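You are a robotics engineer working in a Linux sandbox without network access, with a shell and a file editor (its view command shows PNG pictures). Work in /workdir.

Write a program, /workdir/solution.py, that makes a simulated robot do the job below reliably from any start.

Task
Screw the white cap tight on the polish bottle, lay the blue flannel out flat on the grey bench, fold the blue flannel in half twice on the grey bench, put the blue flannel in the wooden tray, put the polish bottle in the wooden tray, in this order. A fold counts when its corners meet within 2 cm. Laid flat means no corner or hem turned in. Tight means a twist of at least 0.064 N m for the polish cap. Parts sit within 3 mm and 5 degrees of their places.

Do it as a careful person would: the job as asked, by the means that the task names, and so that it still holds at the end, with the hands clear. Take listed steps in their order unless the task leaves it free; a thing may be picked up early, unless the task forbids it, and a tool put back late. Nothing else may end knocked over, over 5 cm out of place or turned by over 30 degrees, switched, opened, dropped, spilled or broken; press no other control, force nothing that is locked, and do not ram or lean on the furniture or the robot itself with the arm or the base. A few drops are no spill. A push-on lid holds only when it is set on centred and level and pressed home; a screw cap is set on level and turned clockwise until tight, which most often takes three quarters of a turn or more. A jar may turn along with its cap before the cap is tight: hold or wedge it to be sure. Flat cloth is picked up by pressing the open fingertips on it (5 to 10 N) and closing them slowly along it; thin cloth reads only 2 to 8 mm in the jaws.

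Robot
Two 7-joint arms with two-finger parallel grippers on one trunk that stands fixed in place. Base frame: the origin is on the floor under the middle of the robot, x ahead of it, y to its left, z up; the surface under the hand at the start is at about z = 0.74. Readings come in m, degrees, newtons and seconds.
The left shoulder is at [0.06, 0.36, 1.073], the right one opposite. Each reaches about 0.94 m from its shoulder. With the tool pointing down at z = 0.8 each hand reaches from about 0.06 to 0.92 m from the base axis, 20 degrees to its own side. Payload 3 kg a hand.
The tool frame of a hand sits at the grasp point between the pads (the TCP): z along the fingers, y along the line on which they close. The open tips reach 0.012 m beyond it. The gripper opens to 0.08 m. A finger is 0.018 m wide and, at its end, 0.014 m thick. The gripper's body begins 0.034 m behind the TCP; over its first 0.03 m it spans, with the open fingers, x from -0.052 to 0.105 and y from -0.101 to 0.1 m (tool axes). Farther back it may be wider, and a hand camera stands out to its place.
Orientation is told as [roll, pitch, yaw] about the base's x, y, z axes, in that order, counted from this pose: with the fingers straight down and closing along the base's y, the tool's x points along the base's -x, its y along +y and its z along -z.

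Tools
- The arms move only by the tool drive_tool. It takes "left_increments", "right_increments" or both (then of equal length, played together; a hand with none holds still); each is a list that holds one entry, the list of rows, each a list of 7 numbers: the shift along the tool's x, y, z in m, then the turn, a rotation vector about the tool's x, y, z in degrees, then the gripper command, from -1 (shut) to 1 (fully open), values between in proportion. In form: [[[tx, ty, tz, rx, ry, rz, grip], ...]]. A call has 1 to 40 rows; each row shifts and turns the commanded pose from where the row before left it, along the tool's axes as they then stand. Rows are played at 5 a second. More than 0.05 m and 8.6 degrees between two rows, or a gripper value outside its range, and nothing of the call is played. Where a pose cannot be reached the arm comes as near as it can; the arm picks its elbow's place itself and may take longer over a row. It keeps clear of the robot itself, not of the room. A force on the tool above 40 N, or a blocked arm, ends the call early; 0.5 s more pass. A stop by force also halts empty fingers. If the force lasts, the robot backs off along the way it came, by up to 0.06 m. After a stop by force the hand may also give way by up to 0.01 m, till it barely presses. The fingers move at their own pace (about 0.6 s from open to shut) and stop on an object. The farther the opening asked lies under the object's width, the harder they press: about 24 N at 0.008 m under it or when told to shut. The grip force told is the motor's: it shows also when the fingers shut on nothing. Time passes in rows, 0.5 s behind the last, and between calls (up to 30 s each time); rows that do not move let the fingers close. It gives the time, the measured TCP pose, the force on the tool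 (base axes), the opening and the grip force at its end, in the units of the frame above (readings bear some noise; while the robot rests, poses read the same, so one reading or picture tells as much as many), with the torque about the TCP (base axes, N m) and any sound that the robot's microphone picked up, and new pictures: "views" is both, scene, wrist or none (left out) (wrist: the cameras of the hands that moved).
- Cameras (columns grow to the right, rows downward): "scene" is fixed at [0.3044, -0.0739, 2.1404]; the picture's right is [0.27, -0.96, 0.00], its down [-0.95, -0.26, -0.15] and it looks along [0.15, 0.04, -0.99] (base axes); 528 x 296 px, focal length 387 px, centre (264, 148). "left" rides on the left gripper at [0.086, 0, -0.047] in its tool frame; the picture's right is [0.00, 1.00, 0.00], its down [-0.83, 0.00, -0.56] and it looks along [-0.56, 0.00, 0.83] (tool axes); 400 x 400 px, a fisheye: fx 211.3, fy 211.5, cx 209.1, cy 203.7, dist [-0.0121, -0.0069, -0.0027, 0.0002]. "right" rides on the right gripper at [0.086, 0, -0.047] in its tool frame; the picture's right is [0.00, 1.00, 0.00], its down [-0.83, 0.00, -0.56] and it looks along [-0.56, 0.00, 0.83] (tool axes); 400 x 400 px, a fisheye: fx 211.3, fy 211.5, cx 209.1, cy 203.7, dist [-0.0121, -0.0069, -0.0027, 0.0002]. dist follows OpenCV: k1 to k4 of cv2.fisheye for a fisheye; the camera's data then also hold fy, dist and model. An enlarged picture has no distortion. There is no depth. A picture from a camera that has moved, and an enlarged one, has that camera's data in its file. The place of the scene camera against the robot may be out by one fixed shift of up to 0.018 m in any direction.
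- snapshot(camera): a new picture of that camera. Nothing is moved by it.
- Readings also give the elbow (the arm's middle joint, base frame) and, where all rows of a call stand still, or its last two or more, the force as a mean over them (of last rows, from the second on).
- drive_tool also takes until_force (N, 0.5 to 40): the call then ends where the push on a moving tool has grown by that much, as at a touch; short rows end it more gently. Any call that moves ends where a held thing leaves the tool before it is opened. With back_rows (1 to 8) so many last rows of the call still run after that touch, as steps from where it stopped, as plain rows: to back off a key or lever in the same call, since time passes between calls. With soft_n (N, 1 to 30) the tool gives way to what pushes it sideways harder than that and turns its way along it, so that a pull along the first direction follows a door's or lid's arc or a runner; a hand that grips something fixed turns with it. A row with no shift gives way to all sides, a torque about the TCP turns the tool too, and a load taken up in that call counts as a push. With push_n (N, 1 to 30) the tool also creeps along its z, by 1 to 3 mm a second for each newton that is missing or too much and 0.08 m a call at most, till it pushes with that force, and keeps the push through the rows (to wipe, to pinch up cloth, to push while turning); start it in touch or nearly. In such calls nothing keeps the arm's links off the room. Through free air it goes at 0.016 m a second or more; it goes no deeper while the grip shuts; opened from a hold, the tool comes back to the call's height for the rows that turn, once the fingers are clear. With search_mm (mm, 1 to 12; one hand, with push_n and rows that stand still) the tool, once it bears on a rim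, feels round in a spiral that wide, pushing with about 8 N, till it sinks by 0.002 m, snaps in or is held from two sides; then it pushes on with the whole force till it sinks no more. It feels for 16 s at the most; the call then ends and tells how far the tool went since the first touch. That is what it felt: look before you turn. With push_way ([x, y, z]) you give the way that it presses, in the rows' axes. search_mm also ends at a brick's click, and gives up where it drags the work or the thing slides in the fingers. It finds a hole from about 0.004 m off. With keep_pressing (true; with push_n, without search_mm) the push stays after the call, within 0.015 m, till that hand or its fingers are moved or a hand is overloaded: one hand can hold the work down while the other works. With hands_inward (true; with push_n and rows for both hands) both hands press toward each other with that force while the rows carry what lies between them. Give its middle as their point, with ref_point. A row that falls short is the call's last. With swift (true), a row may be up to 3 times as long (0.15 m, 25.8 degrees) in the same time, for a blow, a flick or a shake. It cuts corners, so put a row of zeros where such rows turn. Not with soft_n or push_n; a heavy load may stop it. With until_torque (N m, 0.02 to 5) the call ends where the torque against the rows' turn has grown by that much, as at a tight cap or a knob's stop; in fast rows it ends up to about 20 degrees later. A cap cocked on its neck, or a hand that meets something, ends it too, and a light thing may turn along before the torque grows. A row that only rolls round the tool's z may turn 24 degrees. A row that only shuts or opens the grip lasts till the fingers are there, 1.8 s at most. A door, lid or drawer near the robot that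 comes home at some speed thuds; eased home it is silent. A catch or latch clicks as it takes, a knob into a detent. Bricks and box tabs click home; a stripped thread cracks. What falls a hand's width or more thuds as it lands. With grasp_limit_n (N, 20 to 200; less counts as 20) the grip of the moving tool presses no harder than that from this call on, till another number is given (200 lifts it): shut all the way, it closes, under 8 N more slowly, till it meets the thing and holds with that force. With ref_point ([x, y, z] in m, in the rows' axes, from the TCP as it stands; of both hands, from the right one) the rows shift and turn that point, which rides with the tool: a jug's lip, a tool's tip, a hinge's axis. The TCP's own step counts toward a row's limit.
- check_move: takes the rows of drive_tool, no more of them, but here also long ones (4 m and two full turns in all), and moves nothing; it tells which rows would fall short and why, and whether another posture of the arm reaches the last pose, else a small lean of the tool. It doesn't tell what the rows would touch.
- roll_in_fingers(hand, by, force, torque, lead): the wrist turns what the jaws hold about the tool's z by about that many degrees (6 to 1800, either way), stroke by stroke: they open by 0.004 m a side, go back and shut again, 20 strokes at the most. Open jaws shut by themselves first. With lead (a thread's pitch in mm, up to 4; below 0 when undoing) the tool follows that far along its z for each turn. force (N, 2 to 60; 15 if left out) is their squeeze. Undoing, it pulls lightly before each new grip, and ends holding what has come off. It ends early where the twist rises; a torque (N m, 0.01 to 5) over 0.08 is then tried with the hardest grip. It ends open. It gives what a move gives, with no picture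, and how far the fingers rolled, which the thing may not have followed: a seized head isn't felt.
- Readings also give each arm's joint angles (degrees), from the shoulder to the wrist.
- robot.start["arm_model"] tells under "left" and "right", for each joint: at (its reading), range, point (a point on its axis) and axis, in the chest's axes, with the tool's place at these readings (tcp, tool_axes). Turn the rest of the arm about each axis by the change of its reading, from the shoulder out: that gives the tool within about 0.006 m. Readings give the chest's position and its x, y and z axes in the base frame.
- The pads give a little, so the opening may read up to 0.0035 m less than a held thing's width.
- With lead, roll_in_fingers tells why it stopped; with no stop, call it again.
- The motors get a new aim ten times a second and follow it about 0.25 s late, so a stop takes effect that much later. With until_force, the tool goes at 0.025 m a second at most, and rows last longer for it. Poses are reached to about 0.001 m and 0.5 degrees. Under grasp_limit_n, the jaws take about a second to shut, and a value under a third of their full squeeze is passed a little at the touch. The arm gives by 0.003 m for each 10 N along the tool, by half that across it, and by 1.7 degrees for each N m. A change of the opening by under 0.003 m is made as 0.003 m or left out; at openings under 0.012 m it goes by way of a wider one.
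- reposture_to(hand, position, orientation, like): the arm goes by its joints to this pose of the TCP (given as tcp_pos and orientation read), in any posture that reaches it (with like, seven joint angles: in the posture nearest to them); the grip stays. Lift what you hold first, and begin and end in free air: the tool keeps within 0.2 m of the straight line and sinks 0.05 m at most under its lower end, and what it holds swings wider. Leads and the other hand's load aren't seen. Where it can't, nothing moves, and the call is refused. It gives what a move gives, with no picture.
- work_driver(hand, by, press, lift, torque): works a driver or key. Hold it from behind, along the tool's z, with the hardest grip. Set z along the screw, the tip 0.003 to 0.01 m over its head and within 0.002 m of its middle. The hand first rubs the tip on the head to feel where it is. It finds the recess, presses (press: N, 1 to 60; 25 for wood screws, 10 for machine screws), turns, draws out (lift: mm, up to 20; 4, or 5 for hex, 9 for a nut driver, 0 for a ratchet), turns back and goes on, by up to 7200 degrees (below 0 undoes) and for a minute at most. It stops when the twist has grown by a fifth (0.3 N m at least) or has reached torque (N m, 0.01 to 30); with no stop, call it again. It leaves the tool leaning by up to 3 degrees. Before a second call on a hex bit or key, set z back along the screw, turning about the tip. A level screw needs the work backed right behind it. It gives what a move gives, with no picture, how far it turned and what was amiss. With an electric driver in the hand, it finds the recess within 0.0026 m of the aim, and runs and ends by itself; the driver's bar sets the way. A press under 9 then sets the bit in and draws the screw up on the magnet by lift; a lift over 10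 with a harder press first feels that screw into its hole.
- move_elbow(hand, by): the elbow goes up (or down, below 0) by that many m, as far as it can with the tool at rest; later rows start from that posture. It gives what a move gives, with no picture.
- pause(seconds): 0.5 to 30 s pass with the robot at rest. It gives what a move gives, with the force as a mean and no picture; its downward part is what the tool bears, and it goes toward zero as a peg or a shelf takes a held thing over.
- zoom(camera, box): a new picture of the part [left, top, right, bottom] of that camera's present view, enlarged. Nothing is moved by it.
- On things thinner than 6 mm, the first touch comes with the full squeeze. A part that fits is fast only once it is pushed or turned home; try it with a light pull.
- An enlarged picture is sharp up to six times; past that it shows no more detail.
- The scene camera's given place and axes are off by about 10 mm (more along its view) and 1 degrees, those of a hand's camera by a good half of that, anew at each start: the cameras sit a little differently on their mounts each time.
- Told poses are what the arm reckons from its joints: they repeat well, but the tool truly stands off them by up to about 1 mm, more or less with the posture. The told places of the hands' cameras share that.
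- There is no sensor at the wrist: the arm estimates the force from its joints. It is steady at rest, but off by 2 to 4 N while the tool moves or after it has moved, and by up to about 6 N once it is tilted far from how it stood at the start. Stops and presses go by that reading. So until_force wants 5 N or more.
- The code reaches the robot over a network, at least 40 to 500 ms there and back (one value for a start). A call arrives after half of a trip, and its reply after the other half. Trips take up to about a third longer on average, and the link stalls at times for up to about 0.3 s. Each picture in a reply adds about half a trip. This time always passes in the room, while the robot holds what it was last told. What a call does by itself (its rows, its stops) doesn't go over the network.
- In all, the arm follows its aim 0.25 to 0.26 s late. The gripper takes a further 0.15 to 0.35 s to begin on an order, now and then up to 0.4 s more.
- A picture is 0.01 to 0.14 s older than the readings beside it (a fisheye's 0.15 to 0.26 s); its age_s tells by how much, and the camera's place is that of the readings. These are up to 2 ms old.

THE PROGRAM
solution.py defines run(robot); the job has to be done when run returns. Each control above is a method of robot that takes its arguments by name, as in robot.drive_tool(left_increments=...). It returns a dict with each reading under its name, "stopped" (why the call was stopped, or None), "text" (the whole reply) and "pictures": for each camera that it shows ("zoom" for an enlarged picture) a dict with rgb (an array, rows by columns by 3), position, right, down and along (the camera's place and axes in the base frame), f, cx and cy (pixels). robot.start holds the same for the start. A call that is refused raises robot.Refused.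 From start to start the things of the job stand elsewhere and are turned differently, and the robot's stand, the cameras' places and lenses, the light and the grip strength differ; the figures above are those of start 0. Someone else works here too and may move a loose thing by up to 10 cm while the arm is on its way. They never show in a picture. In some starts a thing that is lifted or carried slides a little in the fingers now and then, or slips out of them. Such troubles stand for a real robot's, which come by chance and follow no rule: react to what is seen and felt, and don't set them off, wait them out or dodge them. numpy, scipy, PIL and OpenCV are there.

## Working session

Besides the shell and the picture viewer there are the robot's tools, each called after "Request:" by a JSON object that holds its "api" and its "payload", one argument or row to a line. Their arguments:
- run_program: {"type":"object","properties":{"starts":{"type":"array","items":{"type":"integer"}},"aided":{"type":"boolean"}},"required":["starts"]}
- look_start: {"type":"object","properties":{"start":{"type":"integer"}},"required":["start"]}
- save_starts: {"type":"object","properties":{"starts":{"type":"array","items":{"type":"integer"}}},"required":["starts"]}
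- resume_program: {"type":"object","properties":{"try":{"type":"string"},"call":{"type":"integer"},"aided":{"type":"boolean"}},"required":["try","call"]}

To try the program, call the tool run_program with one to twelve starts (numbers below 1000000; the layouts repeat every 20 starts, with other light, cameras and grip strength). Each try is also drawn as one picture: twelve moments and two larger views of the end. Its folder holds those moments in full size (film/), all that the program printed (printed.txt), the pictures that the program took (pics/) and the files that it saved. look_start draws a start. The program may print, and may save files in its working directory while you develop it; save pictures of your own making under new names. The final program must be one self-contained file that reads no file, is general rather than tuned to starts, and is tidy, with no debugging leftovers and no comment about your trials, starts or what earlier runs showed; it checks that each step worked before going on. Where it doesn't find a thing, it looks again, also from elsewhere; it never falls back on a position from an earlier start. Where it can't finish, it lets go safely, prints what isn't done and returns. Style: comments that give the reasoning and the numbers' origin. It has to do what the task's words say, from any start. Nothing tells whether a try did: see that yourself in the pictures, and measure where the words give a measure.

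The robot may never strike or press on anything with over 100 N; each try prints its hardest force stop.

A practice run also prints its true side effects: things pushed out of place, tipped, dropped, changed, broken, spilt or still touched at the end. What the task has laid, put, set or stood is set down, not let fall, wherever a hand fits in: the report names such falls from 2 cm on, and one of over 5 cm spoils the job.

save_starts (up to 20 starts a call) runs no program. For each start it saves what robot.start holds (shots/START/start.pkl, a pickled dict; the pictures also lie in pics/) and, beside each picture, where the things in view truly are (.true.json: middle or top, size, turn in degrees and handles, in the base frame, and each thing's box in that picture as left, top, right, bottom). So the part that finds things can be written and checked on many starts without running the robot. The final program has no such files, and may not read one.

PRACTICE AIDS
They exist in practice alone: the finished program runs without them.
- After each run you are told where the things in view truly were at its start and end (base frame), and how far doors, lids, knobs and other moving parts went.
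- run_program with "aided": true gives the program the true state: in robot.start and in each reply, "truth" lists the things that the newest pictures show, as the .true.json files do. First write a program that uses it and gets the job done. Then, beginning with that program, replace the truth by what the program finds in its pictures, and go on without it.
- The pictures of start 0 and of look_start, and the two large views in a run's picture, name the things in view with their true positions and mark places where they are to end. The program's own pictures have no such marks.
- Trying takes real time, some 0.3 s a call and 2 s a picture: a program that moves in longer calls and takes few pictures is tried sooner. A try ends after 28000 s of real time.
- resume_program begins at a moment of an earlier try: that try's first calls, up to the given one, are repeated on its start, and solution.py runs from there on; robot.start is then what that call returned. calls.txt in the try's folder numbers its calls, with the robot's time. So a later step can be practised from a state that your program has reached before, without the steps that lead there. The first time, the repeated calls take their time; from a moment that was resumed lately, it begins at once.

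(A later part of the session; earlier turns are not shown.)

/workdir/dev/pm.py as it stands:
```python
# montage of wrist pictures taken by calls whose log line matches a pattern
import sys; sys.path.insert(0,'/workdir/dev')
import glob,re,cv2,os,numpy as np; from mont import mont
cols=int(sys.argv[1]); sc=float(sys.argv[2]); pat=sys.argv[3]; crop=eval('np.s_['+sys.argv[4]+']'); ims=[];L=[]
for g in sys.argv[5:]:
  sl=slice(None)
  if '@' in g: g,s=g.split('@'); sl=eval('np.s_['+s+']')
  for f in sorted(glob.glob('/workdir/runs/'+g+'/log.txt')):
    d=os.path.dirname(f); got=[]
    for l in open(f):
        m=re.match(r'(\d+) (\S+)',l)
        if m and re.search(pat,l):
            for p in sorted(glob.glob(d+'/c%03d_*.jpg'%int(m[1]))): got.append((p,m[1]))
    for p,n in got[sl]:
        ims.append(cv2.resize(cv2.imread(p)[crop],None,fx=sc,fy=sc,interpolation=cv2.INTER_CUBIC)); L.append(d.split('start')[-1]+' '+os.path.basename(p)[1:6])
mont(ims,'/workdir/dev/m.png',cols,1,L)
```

Request:
{"api": "run_program", "payload": {
  "starts": [14,34,54,74,94,114,134,154,174,194,214,234],
  "aided": true
}}

```text
start 14: the program ran to its end; ended at 144 s after 54 calls; force stops 0; side effects: none; picture: runs/028_start14/film.png
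truly, at the start (base frame, m): polish bottle middle [0.339, -0.012, 0.792], turned -171.0 degrees; polish cap middle [0.35, 0.172, 0.748], turned 135.0 degrees; blue flannel middle [0.538, -0.293, 0.763], its own corners [[0.432, -0.298, 0.742], [0.521, -0.297, 0.741], [0.703, -0.276, 0.741], [0.468, -0.177, 0.741]], 30% lying open; grey bench top [0.695, 0.168, 0.74], turned -90.0 degrees; care tray top [0.559, 0.051, 0.745], turned -82.0 degrees; wooden tray middle [0.559, 0.051, 0.752], turned -82.0 degrees; black power plug middle [0.463, 0.238, 0.745], turned -170.0 degrees; white power plug middle [0.413, 0.231, 0.745], turned -168.0 degrees; orange patch plug middle [0.363, 0.272, 0.746], turned -160.0 degrees; white power lead middle [0.413, 0.34, 0.742]; black power lead middle [0.463, 0.39, 0.742]; orange patch lead middle [0.363, 0.375, 0.743]; blue patch plug middle [0.313, 0.355, 0.746], turned -162.0 degrees
truly, at the end (base frame, m): polish bottle middle [0.339, -0.012, 0.792], turned -171.0 degrees; polish cap middle [0.35, 0.172, 0.748], turned 135.0 degrees; blue flannel middle [0.538, -0.223, 0.743], its own corners [[0.393, -0.298, 0.751], [0.67, -0.337, 0.746], [0.683, -0.326, 0.753], [0.382, -0.295, 0.741]], 49% lying open; grey bench top [0.695, 0.168, 0.74], turned -90.0 degrees; care tray top [0.559, 0.051, 0.745], turned -82.0 degrees; white power plug middle [0.413, 0.231, 0.745], turned -168.0 degrees; black power lead middle [0.463, 0.39, 0.742]; wooden tray middle [0.559, 0.051, 0.752], turned -82.0 degrees; pedalboard middle [0.606, 0.535, 0.78], turned -90.0 degrees

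start 34: the program ran to its end; ended at 188 s after 64 calls; force stops 1, the hardest at 40 N; side effects: none; picture: runs/028_start34/film.png
truly, at the start (base frame, m): polish bottle middle [0.339, -0.012, 0.792], turned -171.0 degrees; polish cap middle [0.35, 0.171, 0.748], turned 135.0 degrees; blue flannel middle [0.538, -0.293, 0.763], its own corners [[0.432, -0.298, 0.742], [0.521, -0.297, 0.741], [0.703, -0.276, 0.741], [0.468, -0.177, 0.741]], 30% lying open; grey bench top [0.695, 0.168, 0.74], turned -90.0 degrees; care tray top [0.559, 0.051, 0.745], turned -82.0 degrees; wooden tray middle [0.559, 0.051, 0.752], turned -82.0 degrees; black power plug middle [0.463, 0.238, 0.745], turned -170.0 degrees; white power plug middle [0.413, 0.231, 0.745], turned -168.0 degrees; black power lead middle [0.463, 0.39, 0.742]; white power lead middle [0.413, 0.34, 0.742]; wiring chart middle [0.834, 0.535, 0.948], turned -90.0 degrees; orange patch plug middle [0.363, 0.272, 0.746], turned -160.0 degrees; pedalboard middle [0.606, 0.535, 0.78], turned -90.0 degrees; orange patch lead middle [0.363, 0.375, 0.743]; white power plug middle [0.413, 0.449, 0.745], turned -167.0 degrees
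truly, at the end (base frame, m): polish bottle middle [0.339, -0.012, 0.792], turned -171.0 degrees; polish cap middle [0.35, 0.171, 0.748], turned 135.0 degrees; blue flannel middle [0.545, -0.225, 0.743], its own corners [[0.39, -0.294, 0.742], [0.677, -0.342, 0.749], [0.689, -0.328, 0.756], [0.397, -0.301, 0.742]], 50% lying open; grey bench top [0.695, 0.168, 0.74], turned -90.0 degrees; care tray top [0.559, 0.051, 0.745], turned -83.0 degrees; orange patch plug middle [0.363, 0.272, 0.746], turned -160.0 degrees; white power lead middle [0.413, 0.34, 0.742]; orange patch lead middle [0.363, 0.375, 0.743]; black power lead middle [0.463, 0.39, 0.742]; blue patch lead middle [0.313, 0.535, 0.743]; wooden tray middle [0.559, 0.051, 0.752], turned -83.0 degrees; pedalboard middle [0.606, 0.535, 0.78], turned -90.0 degrees

start 54: the program ran to its end; ended at 76 s after 31 calls; force stops 0; side effects: none; picture: runs/028_start54/film.png
truly, at the start (base frame, m): polish bottle middle [0.339, -0.012, 0.792], turned -171.0 degrees; polish cap middle [0.35, 0.172, 0.748], turned 135.0 degrees; blue flannel middle [0.538, -0.293, 0.763], its own corners [[0.432, -0.298, 0.742], [0.521, -0.297, 0.741], [0.703, -0.276, 0.741], [0.468, -0.177, 0.741]], 30% lying open; grey bench top [0.695, 0.168, 0.74], turned -90.0 degrees; care tray top [0.559, 0.051, 0.745], turned -82.0 degrees; wooden tray middle [0.559, 0.051, 0.752], turned -82.0 degrees; black power plug middle [0.463, 0.238, 0.745], turned -170.0 degrees; white power plug middle [0.413, 0.231, 0.745], turned -168.0 degrees; white power lead middle [0.413, 0.34, 0.742]; black power lead middle [0.463, 0.39, 0.742]; orange patch plug middle [0.363, 0.272, 0.746], turned -160.0 degrees
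truly, at the end (base frame, m): polish bottle middle [0.339, -0.012, 0.792], turned -171.0 degrees; polish cap middle [0.35, 0.172, 0.748], turned 135.0 degrees; blue flannel middle [0.481, -0.282, 0.742], its own corners [[0.29, -0.117, 0.745], [0.289, -0.432, 0.741], [0.653, -0.436, 0.741], [0.621, -0.135, 0.741]], 91% lying open; grey bench top [0.695, 0.168, 0.74], turned -90.0 degrees; care tray top [0.559, 0.051, 0.745], turned -82.0 degrees; orange patch plug middle [0.363, 0.272, 0.746], turned -160.0 degrees; white power lead middle [0.413, 0.34, 0.742]; blue patch plug middle [0.313, 0.355, 0.746], turned -162.0 degrees; black power lead middle [0.463, 0.39, 0.742]; pedalboard middle [0.606, 0.535, 0.78], turned -90.0 degrees; wooden tray middle [0.559, 0.051, 0.752], turned -82.0 degrees; black power lead middle [0.413, 0.68, 0.742]; orange patch lead middle [0.363, 0.695, 0.743]

start 74: the program ran to its end; ended at 170 s after 54 calls; force stops 0; side effects: none; picture: runs/028_start74/film.png
truly, at the start (base frame, m): polish bottle middle [0.339, -0.012, 0.792], turned -171.0 degrees; polish cap middle [0.35, 0.172, 0.748], turned 135.0 degrees; blue flannel middle [0.538, -0.293, 0.763], its own corners [[0.432, -0.298, 0.742], [0.521, -0.297, 0.741], [0.703, -0.276, 0.741], [0.468, -0.177, 0.741]], 30% lying open; grey bench top [0.695, 0.168, 0.74], turned -90.0 degrees; care tray top [0.559, 0.051, 0.745], turned -82.0 degrees; black power plug middle [0.463, 0.238, 0.745], turned -170.0 degrees; white power plug middle [0.413, 0.231, 0.745], turned -168.0 degrees; white power lead middle [0.413, 0.34, 0.742]; orange patch plug middle [0.363, 0.272, 0.746], turned -160.0 degrees; black power lead middle [0.463, 0.39,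 0.742]; wooden tray middle [0.559, 0.051, 0.752], turned -82.0 degrees; orange patch lead middle [0.363, 0.375, 0.743]; blue patch plug middle [0.313, 0.355, 0.746], turned -162.0 degrees; white power plug middle [0.413, 0.449, 0.745], turned -167.0 degrees; orange patch plug middle [0.363, 0.478, 0.746], turned -160.0 degrees; pedalboard middle [0.606, 0.535, 0.78], turned -90.0 degrees
truly, at the end (base frame, m): polish bottle middle [0.339, -0.012, 0.792], turned -171.0 degrees; polish cap middle [0.35, 0.172, 0.748], turned 135.0 degrees; blue flannel middle [0.54, -0.223, 0.743], its own corners [[0.381, -0.297, 0.755], [0.679, -0.33, 0.759], [0.677, -0.327, 0.744], [0.382, -0.296, 0.742]], 49% lying open; grey bench top [0.695, 0.168, 0.74], turned -90.0 degrees; care tray top [0.559, 0.051, 0.745], turned -82.0 degrees; orange patch plug middle [0.363, 0.272, 0.746], turned -160.0 degrees; white power lead middle [0.413, 0.34, 0.742]; orange patch lead middle [0.363, 0.375, 0.743]; black power lead middle [0.463, 0.39, 0.742]; orange patch plug middle [0.363, 0.592, 0.746], turned -160.0 degrees; pedalboard middle [0.606, 0.535, 0.78], turned -90.0 degrees; wooden tray middle [0.559, 0.051, 0.752], turned -82.0 degrees

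start 94: the program ran to its end; ended at 70 s after 31 calls; force stops 0; side effects: none; picture: runs/028_start94/film.png
truly, at the start (base frame, m): polish bottle middle [0.339, -0.012, 0.792], turned -171.0 degrees; polish cap middle [0.35, 0.172, 0.748], turned 135.0 degrees; blue flannel middle [0.538, -0.293, 0.763], its own corners [[0.432, -0.298, 0.742], [0.521, -0.297, 0.741], [0.703, -0.276, 0.741], [0.468, -0.177, 0.741]], 30% lying open; grey bench top [0.695, 0.168, 0.74], turned -90.0 degrees; care tray top [0.559, 0.051, 0.745], turned -82.0 degrees; wooden tray middle [0.559, 0.051, 0.752], turned -82.0 degrees; black power plug middle [0.463, 0.238, 0.745], turned -170.0 degrees; white power plug middle [0.413, 0.231, 0.745], turned -168.0 degrees; orange patch plug middle [0.363, 0.272, 0.746], turned -160.0 degrees; white power lead middle [0.413, 0.34, 0.742]; black power lead middle [0.463, 0.39, 0.742]; orange patch lead middle [0.363, 0.375, 0.743]; blue patch plug middle [0.313, 0.355, 0.746], turned -162.0 degrees
truly, at the end (base frame, m): polish bottle middle [0.339, -0.012, 0.792], turned -171.0 degrees; polish cap middle [0.35, 0.172, 0.748], turned 135.0 degrees; blue flannel middle [0.47, -0.278, 0.742], its own corners [[0.281, -0.108, 0.741], [0.273, -0.424, 0.741], [0.65, -0.441, 0.747], [0.67, -0.15, 0.741]], 94% lying open; grey bench top [0.695, 0.168, 0.74], turned -90.0 degrees; care tray top [0.559, 0.051, 0.745], turned -82.0 degrees; orange patch plug middle [0.363, 0.272, 0.746], turned -160.0 degrees; blue patch plug middle [0.313, 0.355, 0.746], turned -162.0 degrees; orange patch plug middle [0.363, 0.592, 0.746], turned -160.0 degrees; pedalboard middle [0.606, 0.535, 0.78], turned -90.0 degrees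; wooden tray middle [0.559, 0.051, 0.752], turned -82.0 degrees; black power lead middle [0.413, 0.68, 0.742]; orange patch lead middle [0.363, 0.695, 0.743]

start 114: the program ran to its end; ended at 203 s after 74 calls; force stops 0; side effects: none; picture: runs/028_start114/film.png
truly, at the start (base frame, m): polish bottle middle [0.339, -0.012, 0.792], turned -171.0 degrees; polish cap middle [0.35, 0.172, 0.748], turned 135.0 degrees; blue flannel middle [0.538, -0.293, 0.763], its own corners [[0.432, -0.298, 0.742], [0.521, -0.297, 0.741], [0.703, -0.276, 0.741], [0.468, -0.177, 0.741]], 30% lying open; grey bench top [0.695, 0.168, 0.74], turned -90.0 degrees; care tray top [0.559, 0.051, 0.745], turned -82.0 degrees; wooden tray middle [0.559, 0.051, 0.752], turned -82.0 degrees; black power plug middle [0.463, 0.238, 0.745], turned -170.0 degrees; white power plug middle [0.413, 0.231, 0.745], turned -168.0 degrees; white power lead middle [0.413, 0.34, 0.742]; orange patch plug middle [0.363, 0.272, 0.746], turned -160.0 degrees; black power lead middle [0.463, 0.39, 0.742]; orange patch lead middle [0.363, 0.375, 0.743]
truly, at the end (base frame, m): polish bottle middle [0.339, -0.012, 0.792], turned -171.0 degrees; polish cap middle [0.35, 0.172, 0.748], turned 135.0 degrees; blue flannel middle [0.541, -0.234, 0.743], its own corners [[0.388, -0.303, 0.741], [0.669, -0.34, 0.756], [0.664, -0.337, 0.741], [0.393, -0.297, 0.752]], 49% lying open; grey bench top [0.695, 0.168, 0.74], turned -90.0 degrees; care tray top [0.559, 0.051, 0.745], turned -83.0 degrees; orange patch plug middle [0.363, 0.272, 0.746], turned -160.0 degrees; white power plug middle [0.413, 0.231, 0.745], turned -168.0 degrees; black power plug middle [0.463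, 0.238, 0.745], turned -170.0 degrees; blue patch lead middle [0.313, 0.535, 0.743]; orange patch plug middle [0.363, 0.592, 0.746], turned -160.0 degrees; pedalboard middle [0.606, 0.535, 0.78], turned -90.0 degrees; wooden tray middle [0.559, 0.051, 0.752], turned -83.0 degrees; black power lead middle [0.413, 0.68, 0.742]; orange patch lead middle [0.363, 0.695, 0.743]

start 134: the program ran to its end; ended at 76 s after 31 calls; force stops 0; side effects: none; picture: runs/028_start134/film.png
truly, at the start (base frame, m): polish bottle middle [0.339, -0.012, 0.792], turned -171.0 degrees; polish cap middle [0.35, 0.171, 0.748], turned 135.0 degrees; blue flannel middle [0.538, -0.293, 0.763], its own corners [[0.432, -0.298, 0.742], [0.521, -0.297, 0.741], [0.703, -0.276, 0.741], [0.468, -0.177, 0.741]], 30% lying open; grey bench top [0.695, 0.168, 0.74], turned -90.0 degrees; care tray top [0.559, 0.051, 0.745], turned -82.0 degrees; black power plug middle [0.463, 0.238, 0.745], turned -170.0 degrees; wiring chart middle [0.834, 0.535, 0.948], turned -90.0 degrees; wooden tray middle [0.559, 0.051, 0.752], turned -82.0 degrees; white power plug middle [0.413, 0.231, 0.745], turned -168.0 degrees; black power lead middle [0.463, 0.39, 0.742]; white power lead middle [0.413, 0.34, 0.742]; pedalboard middle [0.606, 0.535, 0.78], turned -90.0 degrees; orange patch plug middle [0.363, 0.272, 0.746], turned -160.0 degrees
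truly, at the end (base frame, m): polish bottle middle [0.339, -0.012, 0.792], turned -171.0 degrees; polish cap middle [0.35, 0.171, 0.748], turned 135.0 degrees; blue flannel middle [0.48, -0.28, 0.741], its own corners [[0.288, -0.117, 0.745], [0.288, -0.431, 0.741], [0.62, -0.445, 0.741], [0.619, -0.13, 0.741]], 91% lying open; grey bench top [0.695, 0.168, 0.74], turned -90.0 degrees; care tray top [0.559, 0.051, 0.745], turned -82.0 degrees; orange patch plug middle [0.363, 0.272, 0.746], turned -160.0 degrees; pedalboard middle [0.606, 0.535, 0.78], turned -90.0 degrees; wooden tray middle [0.559, 0.051, 0.752], turned -82.0 degrees

start 154: the program ran to its end; ended at 175 s after 60 calls; force stops 0; side effects: none; picture: runs/028_start154/film.png
truly, at the start (base frame, m): polish bottle middle [0.339, -0.012, 0.792], turned -171.0 degrees; polish cap middle [0.35, 0.172, 0.748], turned 135.0 degrees; blue flannel middle [0.538, -0.293, 0.763], its own corners [[0.432, -0.298, 0.742], [0.521, -0.297, 0.741], [0.703, -0.276, 0.741], [0.468, -0.177, 0.741]], 30% lying open; grey bench top [0.695, 0.168, 0.74], turned -90.0 degrees; care tray top [0.559, 0.051, 0.745], turned -82.0 degrees; wooden tray middle [0.559, 0.051, 0.752], turned -82.0 degrees; black power plug middle [0.463, 0.238, 0.745], turned -170.0 degrees; white power plug middle [0.413, 0.231, 0.745], turned -168.0 degrees; orange patch plug middle [0.363, 0.272, 0.746], turned -160.0 degrees; white power lead middle [0.413, 0.34, 0.742]; black power lead middle [0.463, 0.39, 0.742]; orange patch lead middle [0.363, 0.375, 0.743]
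truly, at the end (base frame, m): polish bottle middle [0.339, -0.012, 0.792], turned -171.0 degrees; polish cap middle [0.35, 0.172, 0.748], turned 135.0 degrees; blue flannel middle [0.556, -0.231, 0.743], its own corners [[0.416, -0.315, 0.774], [0.712, -0.324, 0.747], [0.707, -0.326, 0.741], [0.401, -0.322, 0.742]], 50% lying open; grey bench top [0.695, 0.168, 0.74], turned -90.0 degrees; care tray top [0.559, 0.051, 0.745], turned -82.0 degrees; orange patch plug middle [0.363, 0.272, 0.746], turned -160.0 degrees; white power lead middle [0.413, 0.34, 0.742]; black power lead middle [0.463, 0.39, 0.742]; blue patch lead middle [0.313, 0.535, 0.743]; orange patch plug middle [0.363, 0.592, 0.746], turned -160.0 degrees; pedalboard middle [0.606, 0.535, 0.78], turned -90.0 degrees; wooden tray middle [0.559, 0.051, 0.752], turned -82.0 degrees; black power lead middle [0.413, 0.68, 0.742]; orange patch lead middle [0.363, 0.695, 0.743]

start 174: the program ran to its end; ended at 166 s after 64 calls; force stops 1, the hardest at 40 N; side effects: none; picture: runs/028_start174/film.png
truly, at the start (base frame, m): polish bottle middle [0.339, -0.012, 0.792], turned -171.0 degrees; polish cap middle [0.35, 0.172, 0.748], turned 135.0 degrees; blue flannel middle [0.538, -0.293, 0.763], its own corners [[0.432, -0.298, 0.742], [0.521, -0.297, 0.741], [0.703, -0.276, 0.741], [0.468, -0.177, 0.741]], 30% lying open; grey bench top [0.695, 0.168, 0.74], turned -90.0 degrees; care tray top [0.559, 0.051, 0.745], turned -82.0 degrees; black power plug middle [0.463, 0.238, 0.745], turned -170.0 degrees; wooden tray middle [0.559, 0.051, 0.752], turned -82.0 degrees; white power plug middle [0.413, 0.231, 0.745], turned -168.0 degrees; orange patch plug middle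 [0.363, 0.272, 0.746], turned -160.0 degrees; white power lead middle [0.413, 0.34, 0.742]; black power lead middle [0.463, 0.39, 0.742]; orange patch lead middle [0.363, 0.375, 0.743]; blue patch plug middle [0.313, 0.355, 0.746], turned -162.0 degrees; white power plug middle [0.413, 0.449, 0.745], turned -167.0 degrees
truly, at the end (base frame, m): polish bottle middle [0.339, -0.012, 0.792], turned -171.0 degrees; polish cap middle [0.35, 0.172, 0.748], turned 135.0 degrees; blue flannel middle [0.549, -0.227, 0.743], its own corners [[0.404, -0.313, 0.751], [0.688, -0.33, 0.764], [0.68, -0.324, 0.741], [0.405, -0.304, 0.741]], 49% lying open; grey bench top [0.695, 0.168, 0.74], turned -90.0 degrees; care tray top [0.559, 0.051, 0.745], turned -82.0 degrees; orange patch plug middle [0.363, 0.272, 0.746], turned -160.0 degrees; white power lead middle [0.413, 0.34, 0.742]; orange patch lead middle [0.363, 0.375, 0.743]; blue patch plug middle [0.313, 0.355, 0.746], turned -162.0 degrees; black power lead middle [0.463, 0.39, 0.742]; orange patch plug middle [0.363, 0.478, 0.746], turned -160.0 degrees; blue patch lead middle [0.313, 0.535, 0.743]; orange patch plug middle [0.363, 0.592, 0.746], turned -160.0 degrees; pedalboard middle [0.606, 0.535, 0.78], turned -90.0 degrees; wooden tray middle [0.559, 0.051, 0.752], turned -82.0 degrees; black power lead middle [0.413, 0.68, 0.742]

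start 194: the program ran to its end; ended at 73 s after 31 calls; force stops 0; side effects: none; picture: runs/028_start194/film.png
truly, at the start (base frame, m): polish bottle middle [0.339, -0.012, 0.792], turned -171.0 degrees; polish cap middle [0.35, 0.172, 0.748], turned 135.0 degrees; blue flannel middle [0.538, -0.293, 0.763], its own corners [[0.432, -0.298, 0.742], [0.521, -0.297, 0.741], [0.703, -0.276, 0.741], [0.468, -0.177, 0.741]], 30% lying open; grey bench top [0.695, 0.168, 0.74], turned -90.0 degrees; care tray top [0.559, 0.051, 0.745], turned -82.0 degrees; black power plug middle [0.463, 0.238, 0.745], turned -170.0 degrees; wooden tray middle [0.559, 0.051, 0.752], turned -82.0 degrees; white power plug middle [0.413, 0.231, 0.745], turned -168.0 degrees; orange patch plug middle [0.363, 0.272, 0.746], turned -160.0 degrees; white power lead middle [0.413, 0.34, 0.742]; black power lead middle [0.463, 0.39, 0.742]; orange patch lead middle [0.363, 0.375, 0.743]; blue patch plug middle [0.313, 0.355, 0.746], turned -162.0 degrees; white power plug middle [0.413, 0.449, 0.745], turned -167.0 degrees
truly, at the end (base frame, m): polish bottle middle [0.339, -0.012, 0.792], turned -171.0 degrees; polish cap middle [0.35, 0.172, 0.748], turned 135.0 degrees; blue flannel middle [0.401, -0.292, 0.737], its own corners [[0.25, -0.134, 0.691], [0.242, -0.446, 0.693], [0.585, -0.448, 0.743], [0.581, -0.139, 0.741]], 87% lying open; grey bench top [0.695, 0.168, 0.74], turned -90.0 degrees; care tray top [0.559, 0.051, 0.745], turned -82.0 degrees; orange patch plug middle [0.363, 0.272, 0.746], turned -160.0 degrees; blue patch plug middle [0.313, 0.355, 0.746], turned -162.0 degrees; black power lead middle [0.463, 0.39, 0.742]; pedalboard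 middle [0.606, 0.535, 0.78], turned -90.0 degrees; wooden tray middle [0.559, 0.051, 0.752], turned -82.0 degrees

start 214: the program ran to its end; ended at 71 s after 31 calls; force stops 0; side effects: none; picture: runs/028_start214/film.png
truly, at the start (base frame, m): polish bottle middle [0.339, -0.012, 0.792], turned -171.0 degrees; polish cap middle [0.35, 0.171, 0.748], turned 135.0 degrees; blue flannel middle [0.538, -0.293, 0.763], its own corners [[0.432, -0.298, 0.742], [0.521, -0.297, 0.741], [0.703, -0.276, 0.741], [0.468, -0.177, 0.741]], 30% lying open; grey bench top [0.695, 0.168, 0.74], turned -90.0 degrees; care tray top [0.559, 0.051, 0.745], turned -82.0 degrees; black power plug middle [0.463, 0.238, 0.745], turned -170.0 degrees; white power plug middle [0.413, 0.231, 0.745], turned -168.0 degrees; white power lead middle [0.413, 0.34, 0.742]; orange patch plug middle [0.363, 0.272, 0.746], turned -160.0 degrees; wooden tray middle [0.559, 0.051, 0.752], turned -82.0 degrees; black power lead middle [0.463, 0.39, 0.742]; orange patch lead middle [0.363, 0.375, 0.743]; white power plug middle [0.413, 0.449, 0.745], turned -167.0 degrees; blue patch plug middle [0.313, 0.355, 0.746], turned -162.0 degrees; pedalboard middle [0.606, 0.535, 0.78], turned -90.0 degrees; orange patch plug middle [0.363, 0.478, 0.746], turned -160.0 degrees
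truly, at the end (base frame, m): polish bottle middle [0.339, -0.012, 0.792], turned -171.0 degrees; polish cap middle [0.35, 0.171, 0.748], turned 135.0 degrees; blue flannel middle [0.481, -0.285, 0.741], its own corners [[0.289, -0.121, 0.745], [0.288, -0.435, 0.741], [0.623, -0.449, 0.741], [0.62, -0.136, 0.741]], 91% lying open; grey bench top [0.695, 0.168, 0.74], turned -90.0 degrees; care tray top [0.559, 0.051, 0.745], turned -82.0 degrees; orange patch plug middle [0.363, 0.272, 0.746], turned -160.0 degrees; white power lead middle [0.413, 0.34, 0.742]; orange patch lead middle [0.363, 0.375, 0.743]; blue patch plug middle [0.313, 0.355, 0.746], turned -162.0 degrees; black power lead middle [0.463, 0.39, 0.742]; blue patch lead middle [0.313, 0.535, 0.743]; orange patch plug middle [0.363, 0.592, 0.746], turned -160.0 degrees; pedalboard middle [0.606, 0.535, 0.78], turned -90.0 degrees; wooden tray middle [0.559, 0.051, 0.752], turned -82.0 degrees; black power lead middle [0.413, 0.68, 0.742]; orange patch lead middle [0.363, 0.695, 0.743]

start 234: the program ran to its end; ended at 187 s after 64 calls; force stops 0; side effects: none; picture: runs/028_start234/film.png
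truly, at the start (base frame, m): polish bottle middle [0.339, -0.012, 0.792], turned -171.0 degrees; polish cap middle [0.35, 0.171, 0.748], turned 135.0 degrees; blue flannel middle [0.538, -0.293, 0.763], its own corners [[0.432, -0.298, 0.742], [0.521, -0.297, 0.741], [0.703, -0.276, 0.741], [0.468, -0.177, 0.741]], 30% lying open; grey bench top [0.695, 0.168, 0.74], turned -90.0 degrees; care tray top [0.559, 0.051, 0.745], turned -82.0 degrees; wooden tray middle [0.559, 0.051, 0.752], turned -82.0 degrees; black power plug middle [0.463, 0.238, 0.745], turned -170.0 degrees; white power plug middle [0.413, 0.231, 0.745], turned -168.0 degrees; white power lead middle [0.413, 0.34, 0.742]; black power lead middle [0.463, 0.39, 0.742]; orange patch plug middle [0.363, 0.272, 0.746], turned -160.0 degrees
truly, at the end (base frame, m): polish bottle middle [0.339, -0.012, 0.792], turned -171.0 degrees; polish cap middle [0.35, 0.171, 0.748], turned 135.0 degrees; blue flannel middle [0.532, -0.231, 0.744], its own corners [[0.369, -0.311, 0.767], [0.668, -0.339, 0.741], [0.684, -0.323, 0.752], [0.386, -0.305, 0.741]], 47% lying open; grey bench top [0.695, 0.168, 0.74], turned -90.0 degrees; care tray top [0.559, 0.051, 0.745], turned -82.0 degrees; white power plug middle [0.413, 0.231, 0.745], turned -168.0 degrees; blue patch lead middle [0.313, 0.535, 0.743]; pedalboard middle [0.606, 0.535, 0.78], turned -90.0 degrees; wooden tray middle [0.559, 0.051, 0.752], turned -82.0 degrees; white power plug middle [0.463, 0.621, 0.745], turned -168.0 degrees; black power lead middle [0.413, 0.68, 0.742]; orange patch lead middle [0.363, 0.695, 0.743]
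```

```bash
cd /workdir; for s in 14 34 54 74 94 114 134 154 174 194 214 234; do echo "== $s"; grep -E "^(# edge|# trial|#   after|# skip|S fold1|FAILED)" runs/028_start$s/log.txt | sed 's/sides.*//; s/\.0\b//g' | cut -c1-150; done; python3 dev/keeps.py 6 260 look '028*@1:2'
```

```text
== 14
# edge right (0.038, -0.004, 0) 0.0027
# edge left (0.038, -0.004, 0) 0.0022
S fold1 [[0.37, -0.289, 0.741], [0.682, -0.332, 0.743], [0.693, -0.327, 0.746], [0.384, -0.289, 0.741]] 0.51 0.756 
# trial 0 (0.045, 0.004, 1.5) end 1 before [0.01, 0.007] w 3.2 z [43, 46] moved [54, 52] call 48
#   after [[-7, 4, 5], [-2, -3, 3]]
# skip 1 [[0.686, -0.323, 0.751], [0.68, -0.335, 0.746]]
# skip 1 [[0.686, -0.323, 0.751], [0.68, -0.335, 0.746]]
# trial 1 (0.045, 0.004, 2.3) end -1 before [-0.014, -0.003] w 2.8 z [30, 1] moved [49, 6] call 53
#   after [[21, -7, 10], [-4, -5, 0]]
# skip -1 [[0.382, -0.295, 0.741], [0.393, -0.298, 0.751]]
# skip -1 [[0.382, -0.295, 0.741], [0.393, -0.298, 0.751]]
== 34
# edge right (0.04, 0.003, 1.2) 0.0024
# edge left (0.04, 0.003, 1.2) 0.0024
S fold1 [[0.372, -0.288, 0.742], [0.682, -0.336, 0.742], [0.696, -0.331, 0.741], [0.38, -0.287, 0.741]] 0.51 0.756 
# trial 1 (0.045, 0.004, 2.3) end 1 before [0.013, 0.007] w 2.9 z [40, 46] moved [56, 53] call 48
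#   after [[-6, 5, 12], [3, 1, 9]]
# skip 1 [[0.69, -0.326, 0.753], [0.685, -0.335, 0.751]]
# skip 1 [[0.69, -0.326, 0.753], [0.685, -0.335, 0.751]]
# trial 2 (0.045, 0.004, 3.2) end -1 before [-0.008, -0.002] w 2.6 z [30, 9] moved [48, 12] call 53
#   after [[18, -7, 1], [6, -7, 1]]
# trial 6 (0.045, 0.004, 2.3, 7, 1, 7) end -1 before [-0.004, 0] w 4.1 z [30, 41] moved [48, 52] call 58
#   after [[8, -3, 0], [2, 4, -2]]
# trial 10 (0.045, 0.004, 2.3, 7, 1, None, 2) end -1 before [-0.003, 0.006] w 6.2 z [42, 36] moved [53, 46] call 63
#   after [[-7, 1, 1], [-2, 0, 0]]
== 54
# edge right (0.042, -0.008, 0) 0.0027
# edge left (0.042, -0.008, 0) 0.0027
== 74
# edge right (0.034, -0.003, 0.5) 0.0028
# edge left (0.034, -0.003, 0.5) 0.0024
S fold1 [[0.366, -0.297, 0.743], [0.679, -0.334, 0.742], [0.691, -0.322, 0.746], [0.379, -0.29, 0.741]] 0.51 0.759 
# trial 3 (0.06, 0.004, 2) end 1 before [0.01, 0.013] w 4 z [43, 61] moved [67, 75] call 48
#   after [[-13, -4, -2], [2, 7, 18]]
# skip 1 [[0.681, -0.327, 0.76], [0.678, -0.326, 0.744]]
# skip 1 [[0.681, -0.327, 0.76], [0.678, -0.326, 0.744]]
# trial 4 (0.036, 0.004, 2.6) end -1 before [-0.011, -0.008] w 2.8 z [43, 12] moved [52, 11] call 53
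#   after [[11, 4, 12], [0, -2, 1]]
# skip -1 [[0.381, -0.297, 0.755], [0.382, -0.296, 0.742]]
# skip -1 [[0.381, -0.297, 0.755], [0.382, -0.296, 0.742]]
== 94
# edge right (0.038, -0.004, 0) 0.0022
# edge left (0.038, -0.004, 0) 0.0027
== 114
# edge right (0.04, 0.003, 1.2) 0.0026
# edge left (0.04, 0.003, 1.2) 0.0026
S fold1 [[0.371, -0.293, 0.742], [0.684, -0.333, 0.742], [0.697, -0.324, 0.743], [0.383, -0.291, 0.741]] 0.51 0.756 
# trial 5 (0.045, 0.004, 2.3, 14) end 1 before [0.012, 0.011] w 3.2 z [30, 44] moved [48, 51] call 48
#   after [[-5, -3, -2], [1, -1, -1]]
# trial 9 (0.036, -0.006, 2.3) end 1 before [0.006, 0.008] w 2.6 z [2, 28] moved [7, 45] call 53
#   after [[-8, -9, 1], [-16, -2, 2]]
# trial 1 (0.045, 0.004, 2.3) end 1 before [0.015, 0.002] w 3.5 z [29, 45] moved [47, 49] call 58
#   after [[-20, 0, -1], [-6, 1, 15]]
# trial 6 (0.045, 0.004, 2.3, 7, 1, 7) end -1 before [-0.004, -0.009] w 3.5 z [33, 32] moved [49, 48] call 63
#   after [[8, -4, 3], [8, -3, 4]]
# trial 10 (0.045, 0.004, 2.3, 7, 1, None, 2) end -1 before [-0.004, -0.01] w 3.8 z [38, 44] moved [51, 54] call 68
#   after [[-7, 2, -4], [-4, 0, 2]]
# trial 2 (0.045, 0.004, 3.2) end -1 before [-0.007, -0.008] w 4.2 z [35, 43] moved [51, 48] call 73
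#   after [[6, 1, 0], [3, 0, 5]]
== 134
# edge right (0.042, -0.008, 0) 0.0025
# edge left (0.042, -0.008, 0) 0.0025
== 154
# edge right (0.034, -0.003, 0.5) 0.0025
# edge left (0.034, -0.003, 0.5) 0.0004
# edge left (0.034, -0.003, 0.5) 0.0021
S fold1 [[0.376, -0.299, 0.747], [0.688, -0.332, 0.742], [0.697, -0.326, 0.741], [0.382, -0.293, 0.741]] 0.51 0.756 
# trial 7 ('x', 0.022) end 1 before [0.008, 0.007] w 3.6 z [28, 54] moved [28, 53] call 54
#   after [[3, -2, 0], [26, 14, 12]]
# skip 1 [[0.714, -0.318, 0.754], [0.7, -0.328, 0.741]]
# skip 1 [[0.714, -0.318, 0.754], [0.7, -0.328, 0.741]]
# trial 8 ('x', 0.015) end -1 before [-0.002, 0.01] w 2.9 z [28, 60] moved [28, 57] call 59
#   after [[-2, -14, 1], [12, 3, 26]]
# skip -1 [[0.401, -0.322, 0.742], [0.416, -0.315, 0.774]]
# skip -1 [[0.401, -0.322, 0.742], [0.416, -0.315, 0.774]]
== 174
# edge right (0.038, -0.004, 0) 0.0019
# edge left (0.038, -0.004, 0) 0.0024
S fold1 [[0.375, -0.297, 0.742], [0.686, -0.332, 0.742], [0.696, -0.325, 0.741], [0.384, -0.288, 0.741]] 0.51 0.756 
# trial 8 ('x', 0.015) end 1 before [0.009, 0.008] w 0 z [1, 2] moved [1, 1] call 48
#   after [[-1, 0, 0], [0, 1, 0]]
# trial 0 (0.045, 0.004, 1.5) end 1 before [0.008, 0.007] w 3.2 z [28, 58] moved [49, 64] call 53
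#   after [[-17, 0, 1], [-4, 1, 23]]
# skip 1 [[0.682, -0.33, 0.765], [0.678, -0.325, 0.742]]
# trial 9 (0.036, -0.006, 2.3) end -1 before [-0.008, -0.01] w 1.9 z [27, 6] moved [48, 16] call 58
#   after [[26, -9, -1], [5, -12, 0]]
# trial 1 (0.045, 0.004, 2.3) end -1 before [-0.013, 0.005] w 8.4 z [31, 46] moved [48, 51] call 63
#   after [[12, -1, 0], [-1, -4, 10]]
# skip -1 [[0.404, -0.313, 0.751], [0.405, -0.304, 0.741]]
== 194
# edge right (0.04, 0.003, 1.2) 0.0024
# edge left (0.04, 0.003, 1.2) 0.0024
== 214
# edge right (0.042, -0.008, 0) 0.0026
# edge left (0.042, -0.008, 0) 0.0026
== 234
# edge right (0.034, -0.003, 0.5) 0.0029
# edge left (0.034, -0.003, 0.5) 0.0019
S fold1 [[0.363, -0.294, 0.741], [0.676, -0.332, 0.741], [0.685, -0.323, 0.742], [0.381, -0.291, 0.741]] 0.51 0.759 
# trial 11 (0.045, 0.004, 2.3, 4) end 1 before [0.008, 0.01] w 3.2 z [51, 61] moved [64, 67] call 48
#   after [[-5, 1, 12], [1, -3, 6]]
# skip 1 [[0.68, -0.322, 0.754], [0.677, -0.335, 0.747]]
# skip 1 [[0.68, -0.322, 0.754], [0.677, -0.335, 0.747]]
# trial 0 (0.045, 0.004, 1.5) end -1 before [-0.015, -0.006] w 2.6 z [34, 33] moved [51, 40] call 53
#   after [[15, -4, 6], [4, -9, 3]]
# trial 4 (0.036, 0.004, 2.6) end -1 before [-0.005, 0] w 3.8 z [34, 29] moved [41, 37] call 58
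#   after [[2, -7, -2], [7, 2, -3]]
# trial 8 ('x', 0.015) end -1 before [-0.009, -0.009] w 3.8 z [51, 31] moved [48, 31] call 63
#   after [[-14, -4, 22], [-7, -6, 0]]
```

View /workdir/dev/m.png

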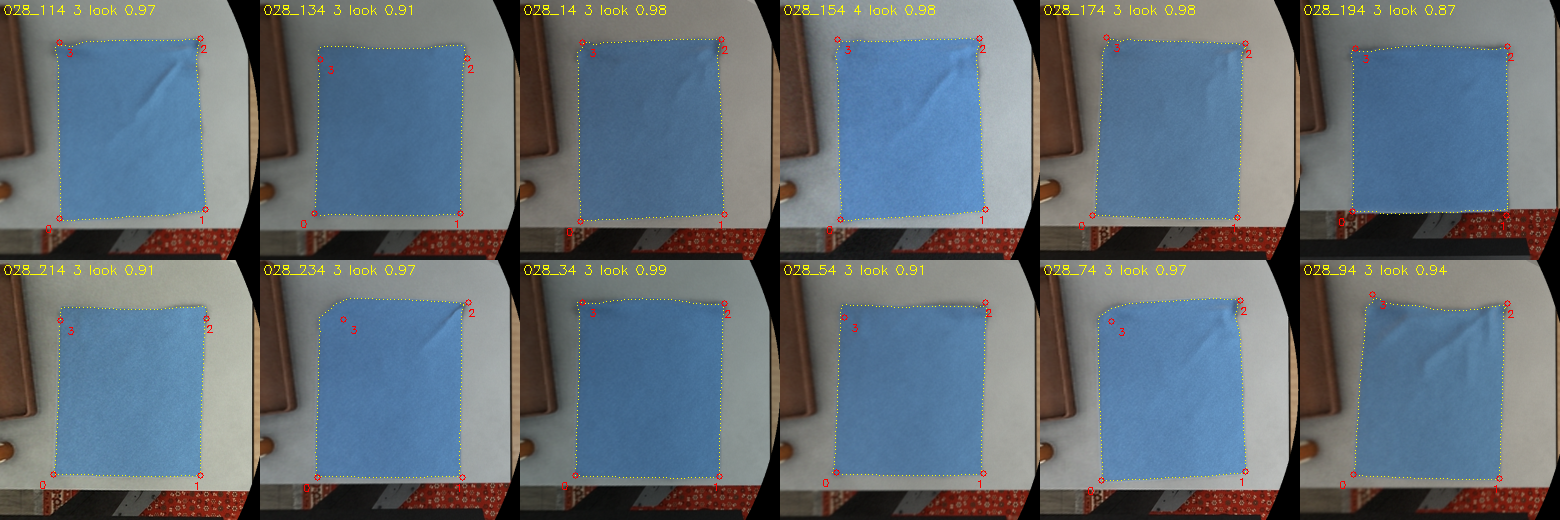

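```bash
cd /workdir; grep -h -E "^S (flat|edge)|apart" runs/028_start{34,114,194}/log.txt | cut -c1-170;  python3 dev/pm.py 6 1.5 'sscoop|letgo' '190:370,120:300' '028_start34@:6' '028_start114@:6' '028_start194@:4'; cp dev/m.png dev/m2.png; python3 dev/keeps.py 3 500 look '028_start34@1:2' '028_start114@1:2' '028_start194@1:2'; python3 -c "
import cv2,numpy as np
a=cv2.imread('/workdir/dev/m.png');b=cv2.imread('/workdir/dev/m2.png');W=max(a.shape[1],b.shape[1])
cv2.imwrite('/workdir/dev/m.png',np.vstack([np.pad(x,((0,0),(0,W-x.shape[1]),(0,0))) for x in (a,b)]))"
```

```text
S edge [[0.432, -0.298, 0.742], [0.521, -0.297, 0.741], [0.668, -0.288, 0.766], [0.468, -0.177, 0.741]] 0.28 0.815 sides [0.089, 0.149, 0.23, 0.126]
S edge [[0.432, -0.299, 0.742], [0.521, -0.297, 0.741], [0.665, -0.28, 0.784], [0.471, -0.214, 0.769]] 0.26 0.817 sides [0.089, 0.151, 0.205, 0.097]
apart 0.29200000000000004 {'left': 0.0024, 'right': 0.0024}
S flat [[0.276, -0.119, 0.741], [0.274, -0.435, 0.741], [0.655, -0.446, 0.742], [0.656, -0.134, 0.742]] 0.99 0.757 sides [0.316, 0.381, 0.312, 0.38]
S edge [[0.431, -0.298, 0.742], [0.521, -0.297, 0.741], [0.664, -0.286, 0.766], [0.468, -0.177, 0.741]] 0.27 0.816 sides [0.09, 0.146, 0.226, 0.127]
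S edge [[0.432, -0.298, 0.742], [0.521, -0.297, 0.741], [0.66, -0.278, 0.783], [0.472, -0.215, 0.768]] 0.25 0.813 sides [0.089, 0.146, 0.199, 0.096]
apart 0.27869999999999995 {'left': 0.0026, 'right': 0.0026}
S flat [[0.272, -0.136, 0.741], [0.293, -0.453, 0.741], [0.664, -0.442, 0.748], [0.656, -0.135, 0.742]] 0.97 0.757 sides [0.318, 0.371, 0.307, 0.384]
S edge [[0.432, -0.298, 0.742], [0.521, -0.297, 0.741], [0.668, -0.288, 0.767], [0.468, -0.177, 0.741]] 0.28 0.815 sides [0.089, 0.15, 0.23, 0.126]
S edge [[0.432, -0.299, 0.742], [0.521, -0.297, 0.741], [0.664, -0.281, 0.782], [0.475, -0.214, 0.771]] 0.26 0.817 sides [0.089, 0.15, 0.201, 0.1]
apart 0.2952 {'left': 0.0024, 'right': 0.0024}
S flat [[0.25, -0.134, 0.691], [0.242, -0.446, 0.693], [0.585, -0.448, 0.743], [0.581, -0.139, 0.741]] 0.87 0.757 sides [0.312, 0.347, 0.309, 0.335]
```

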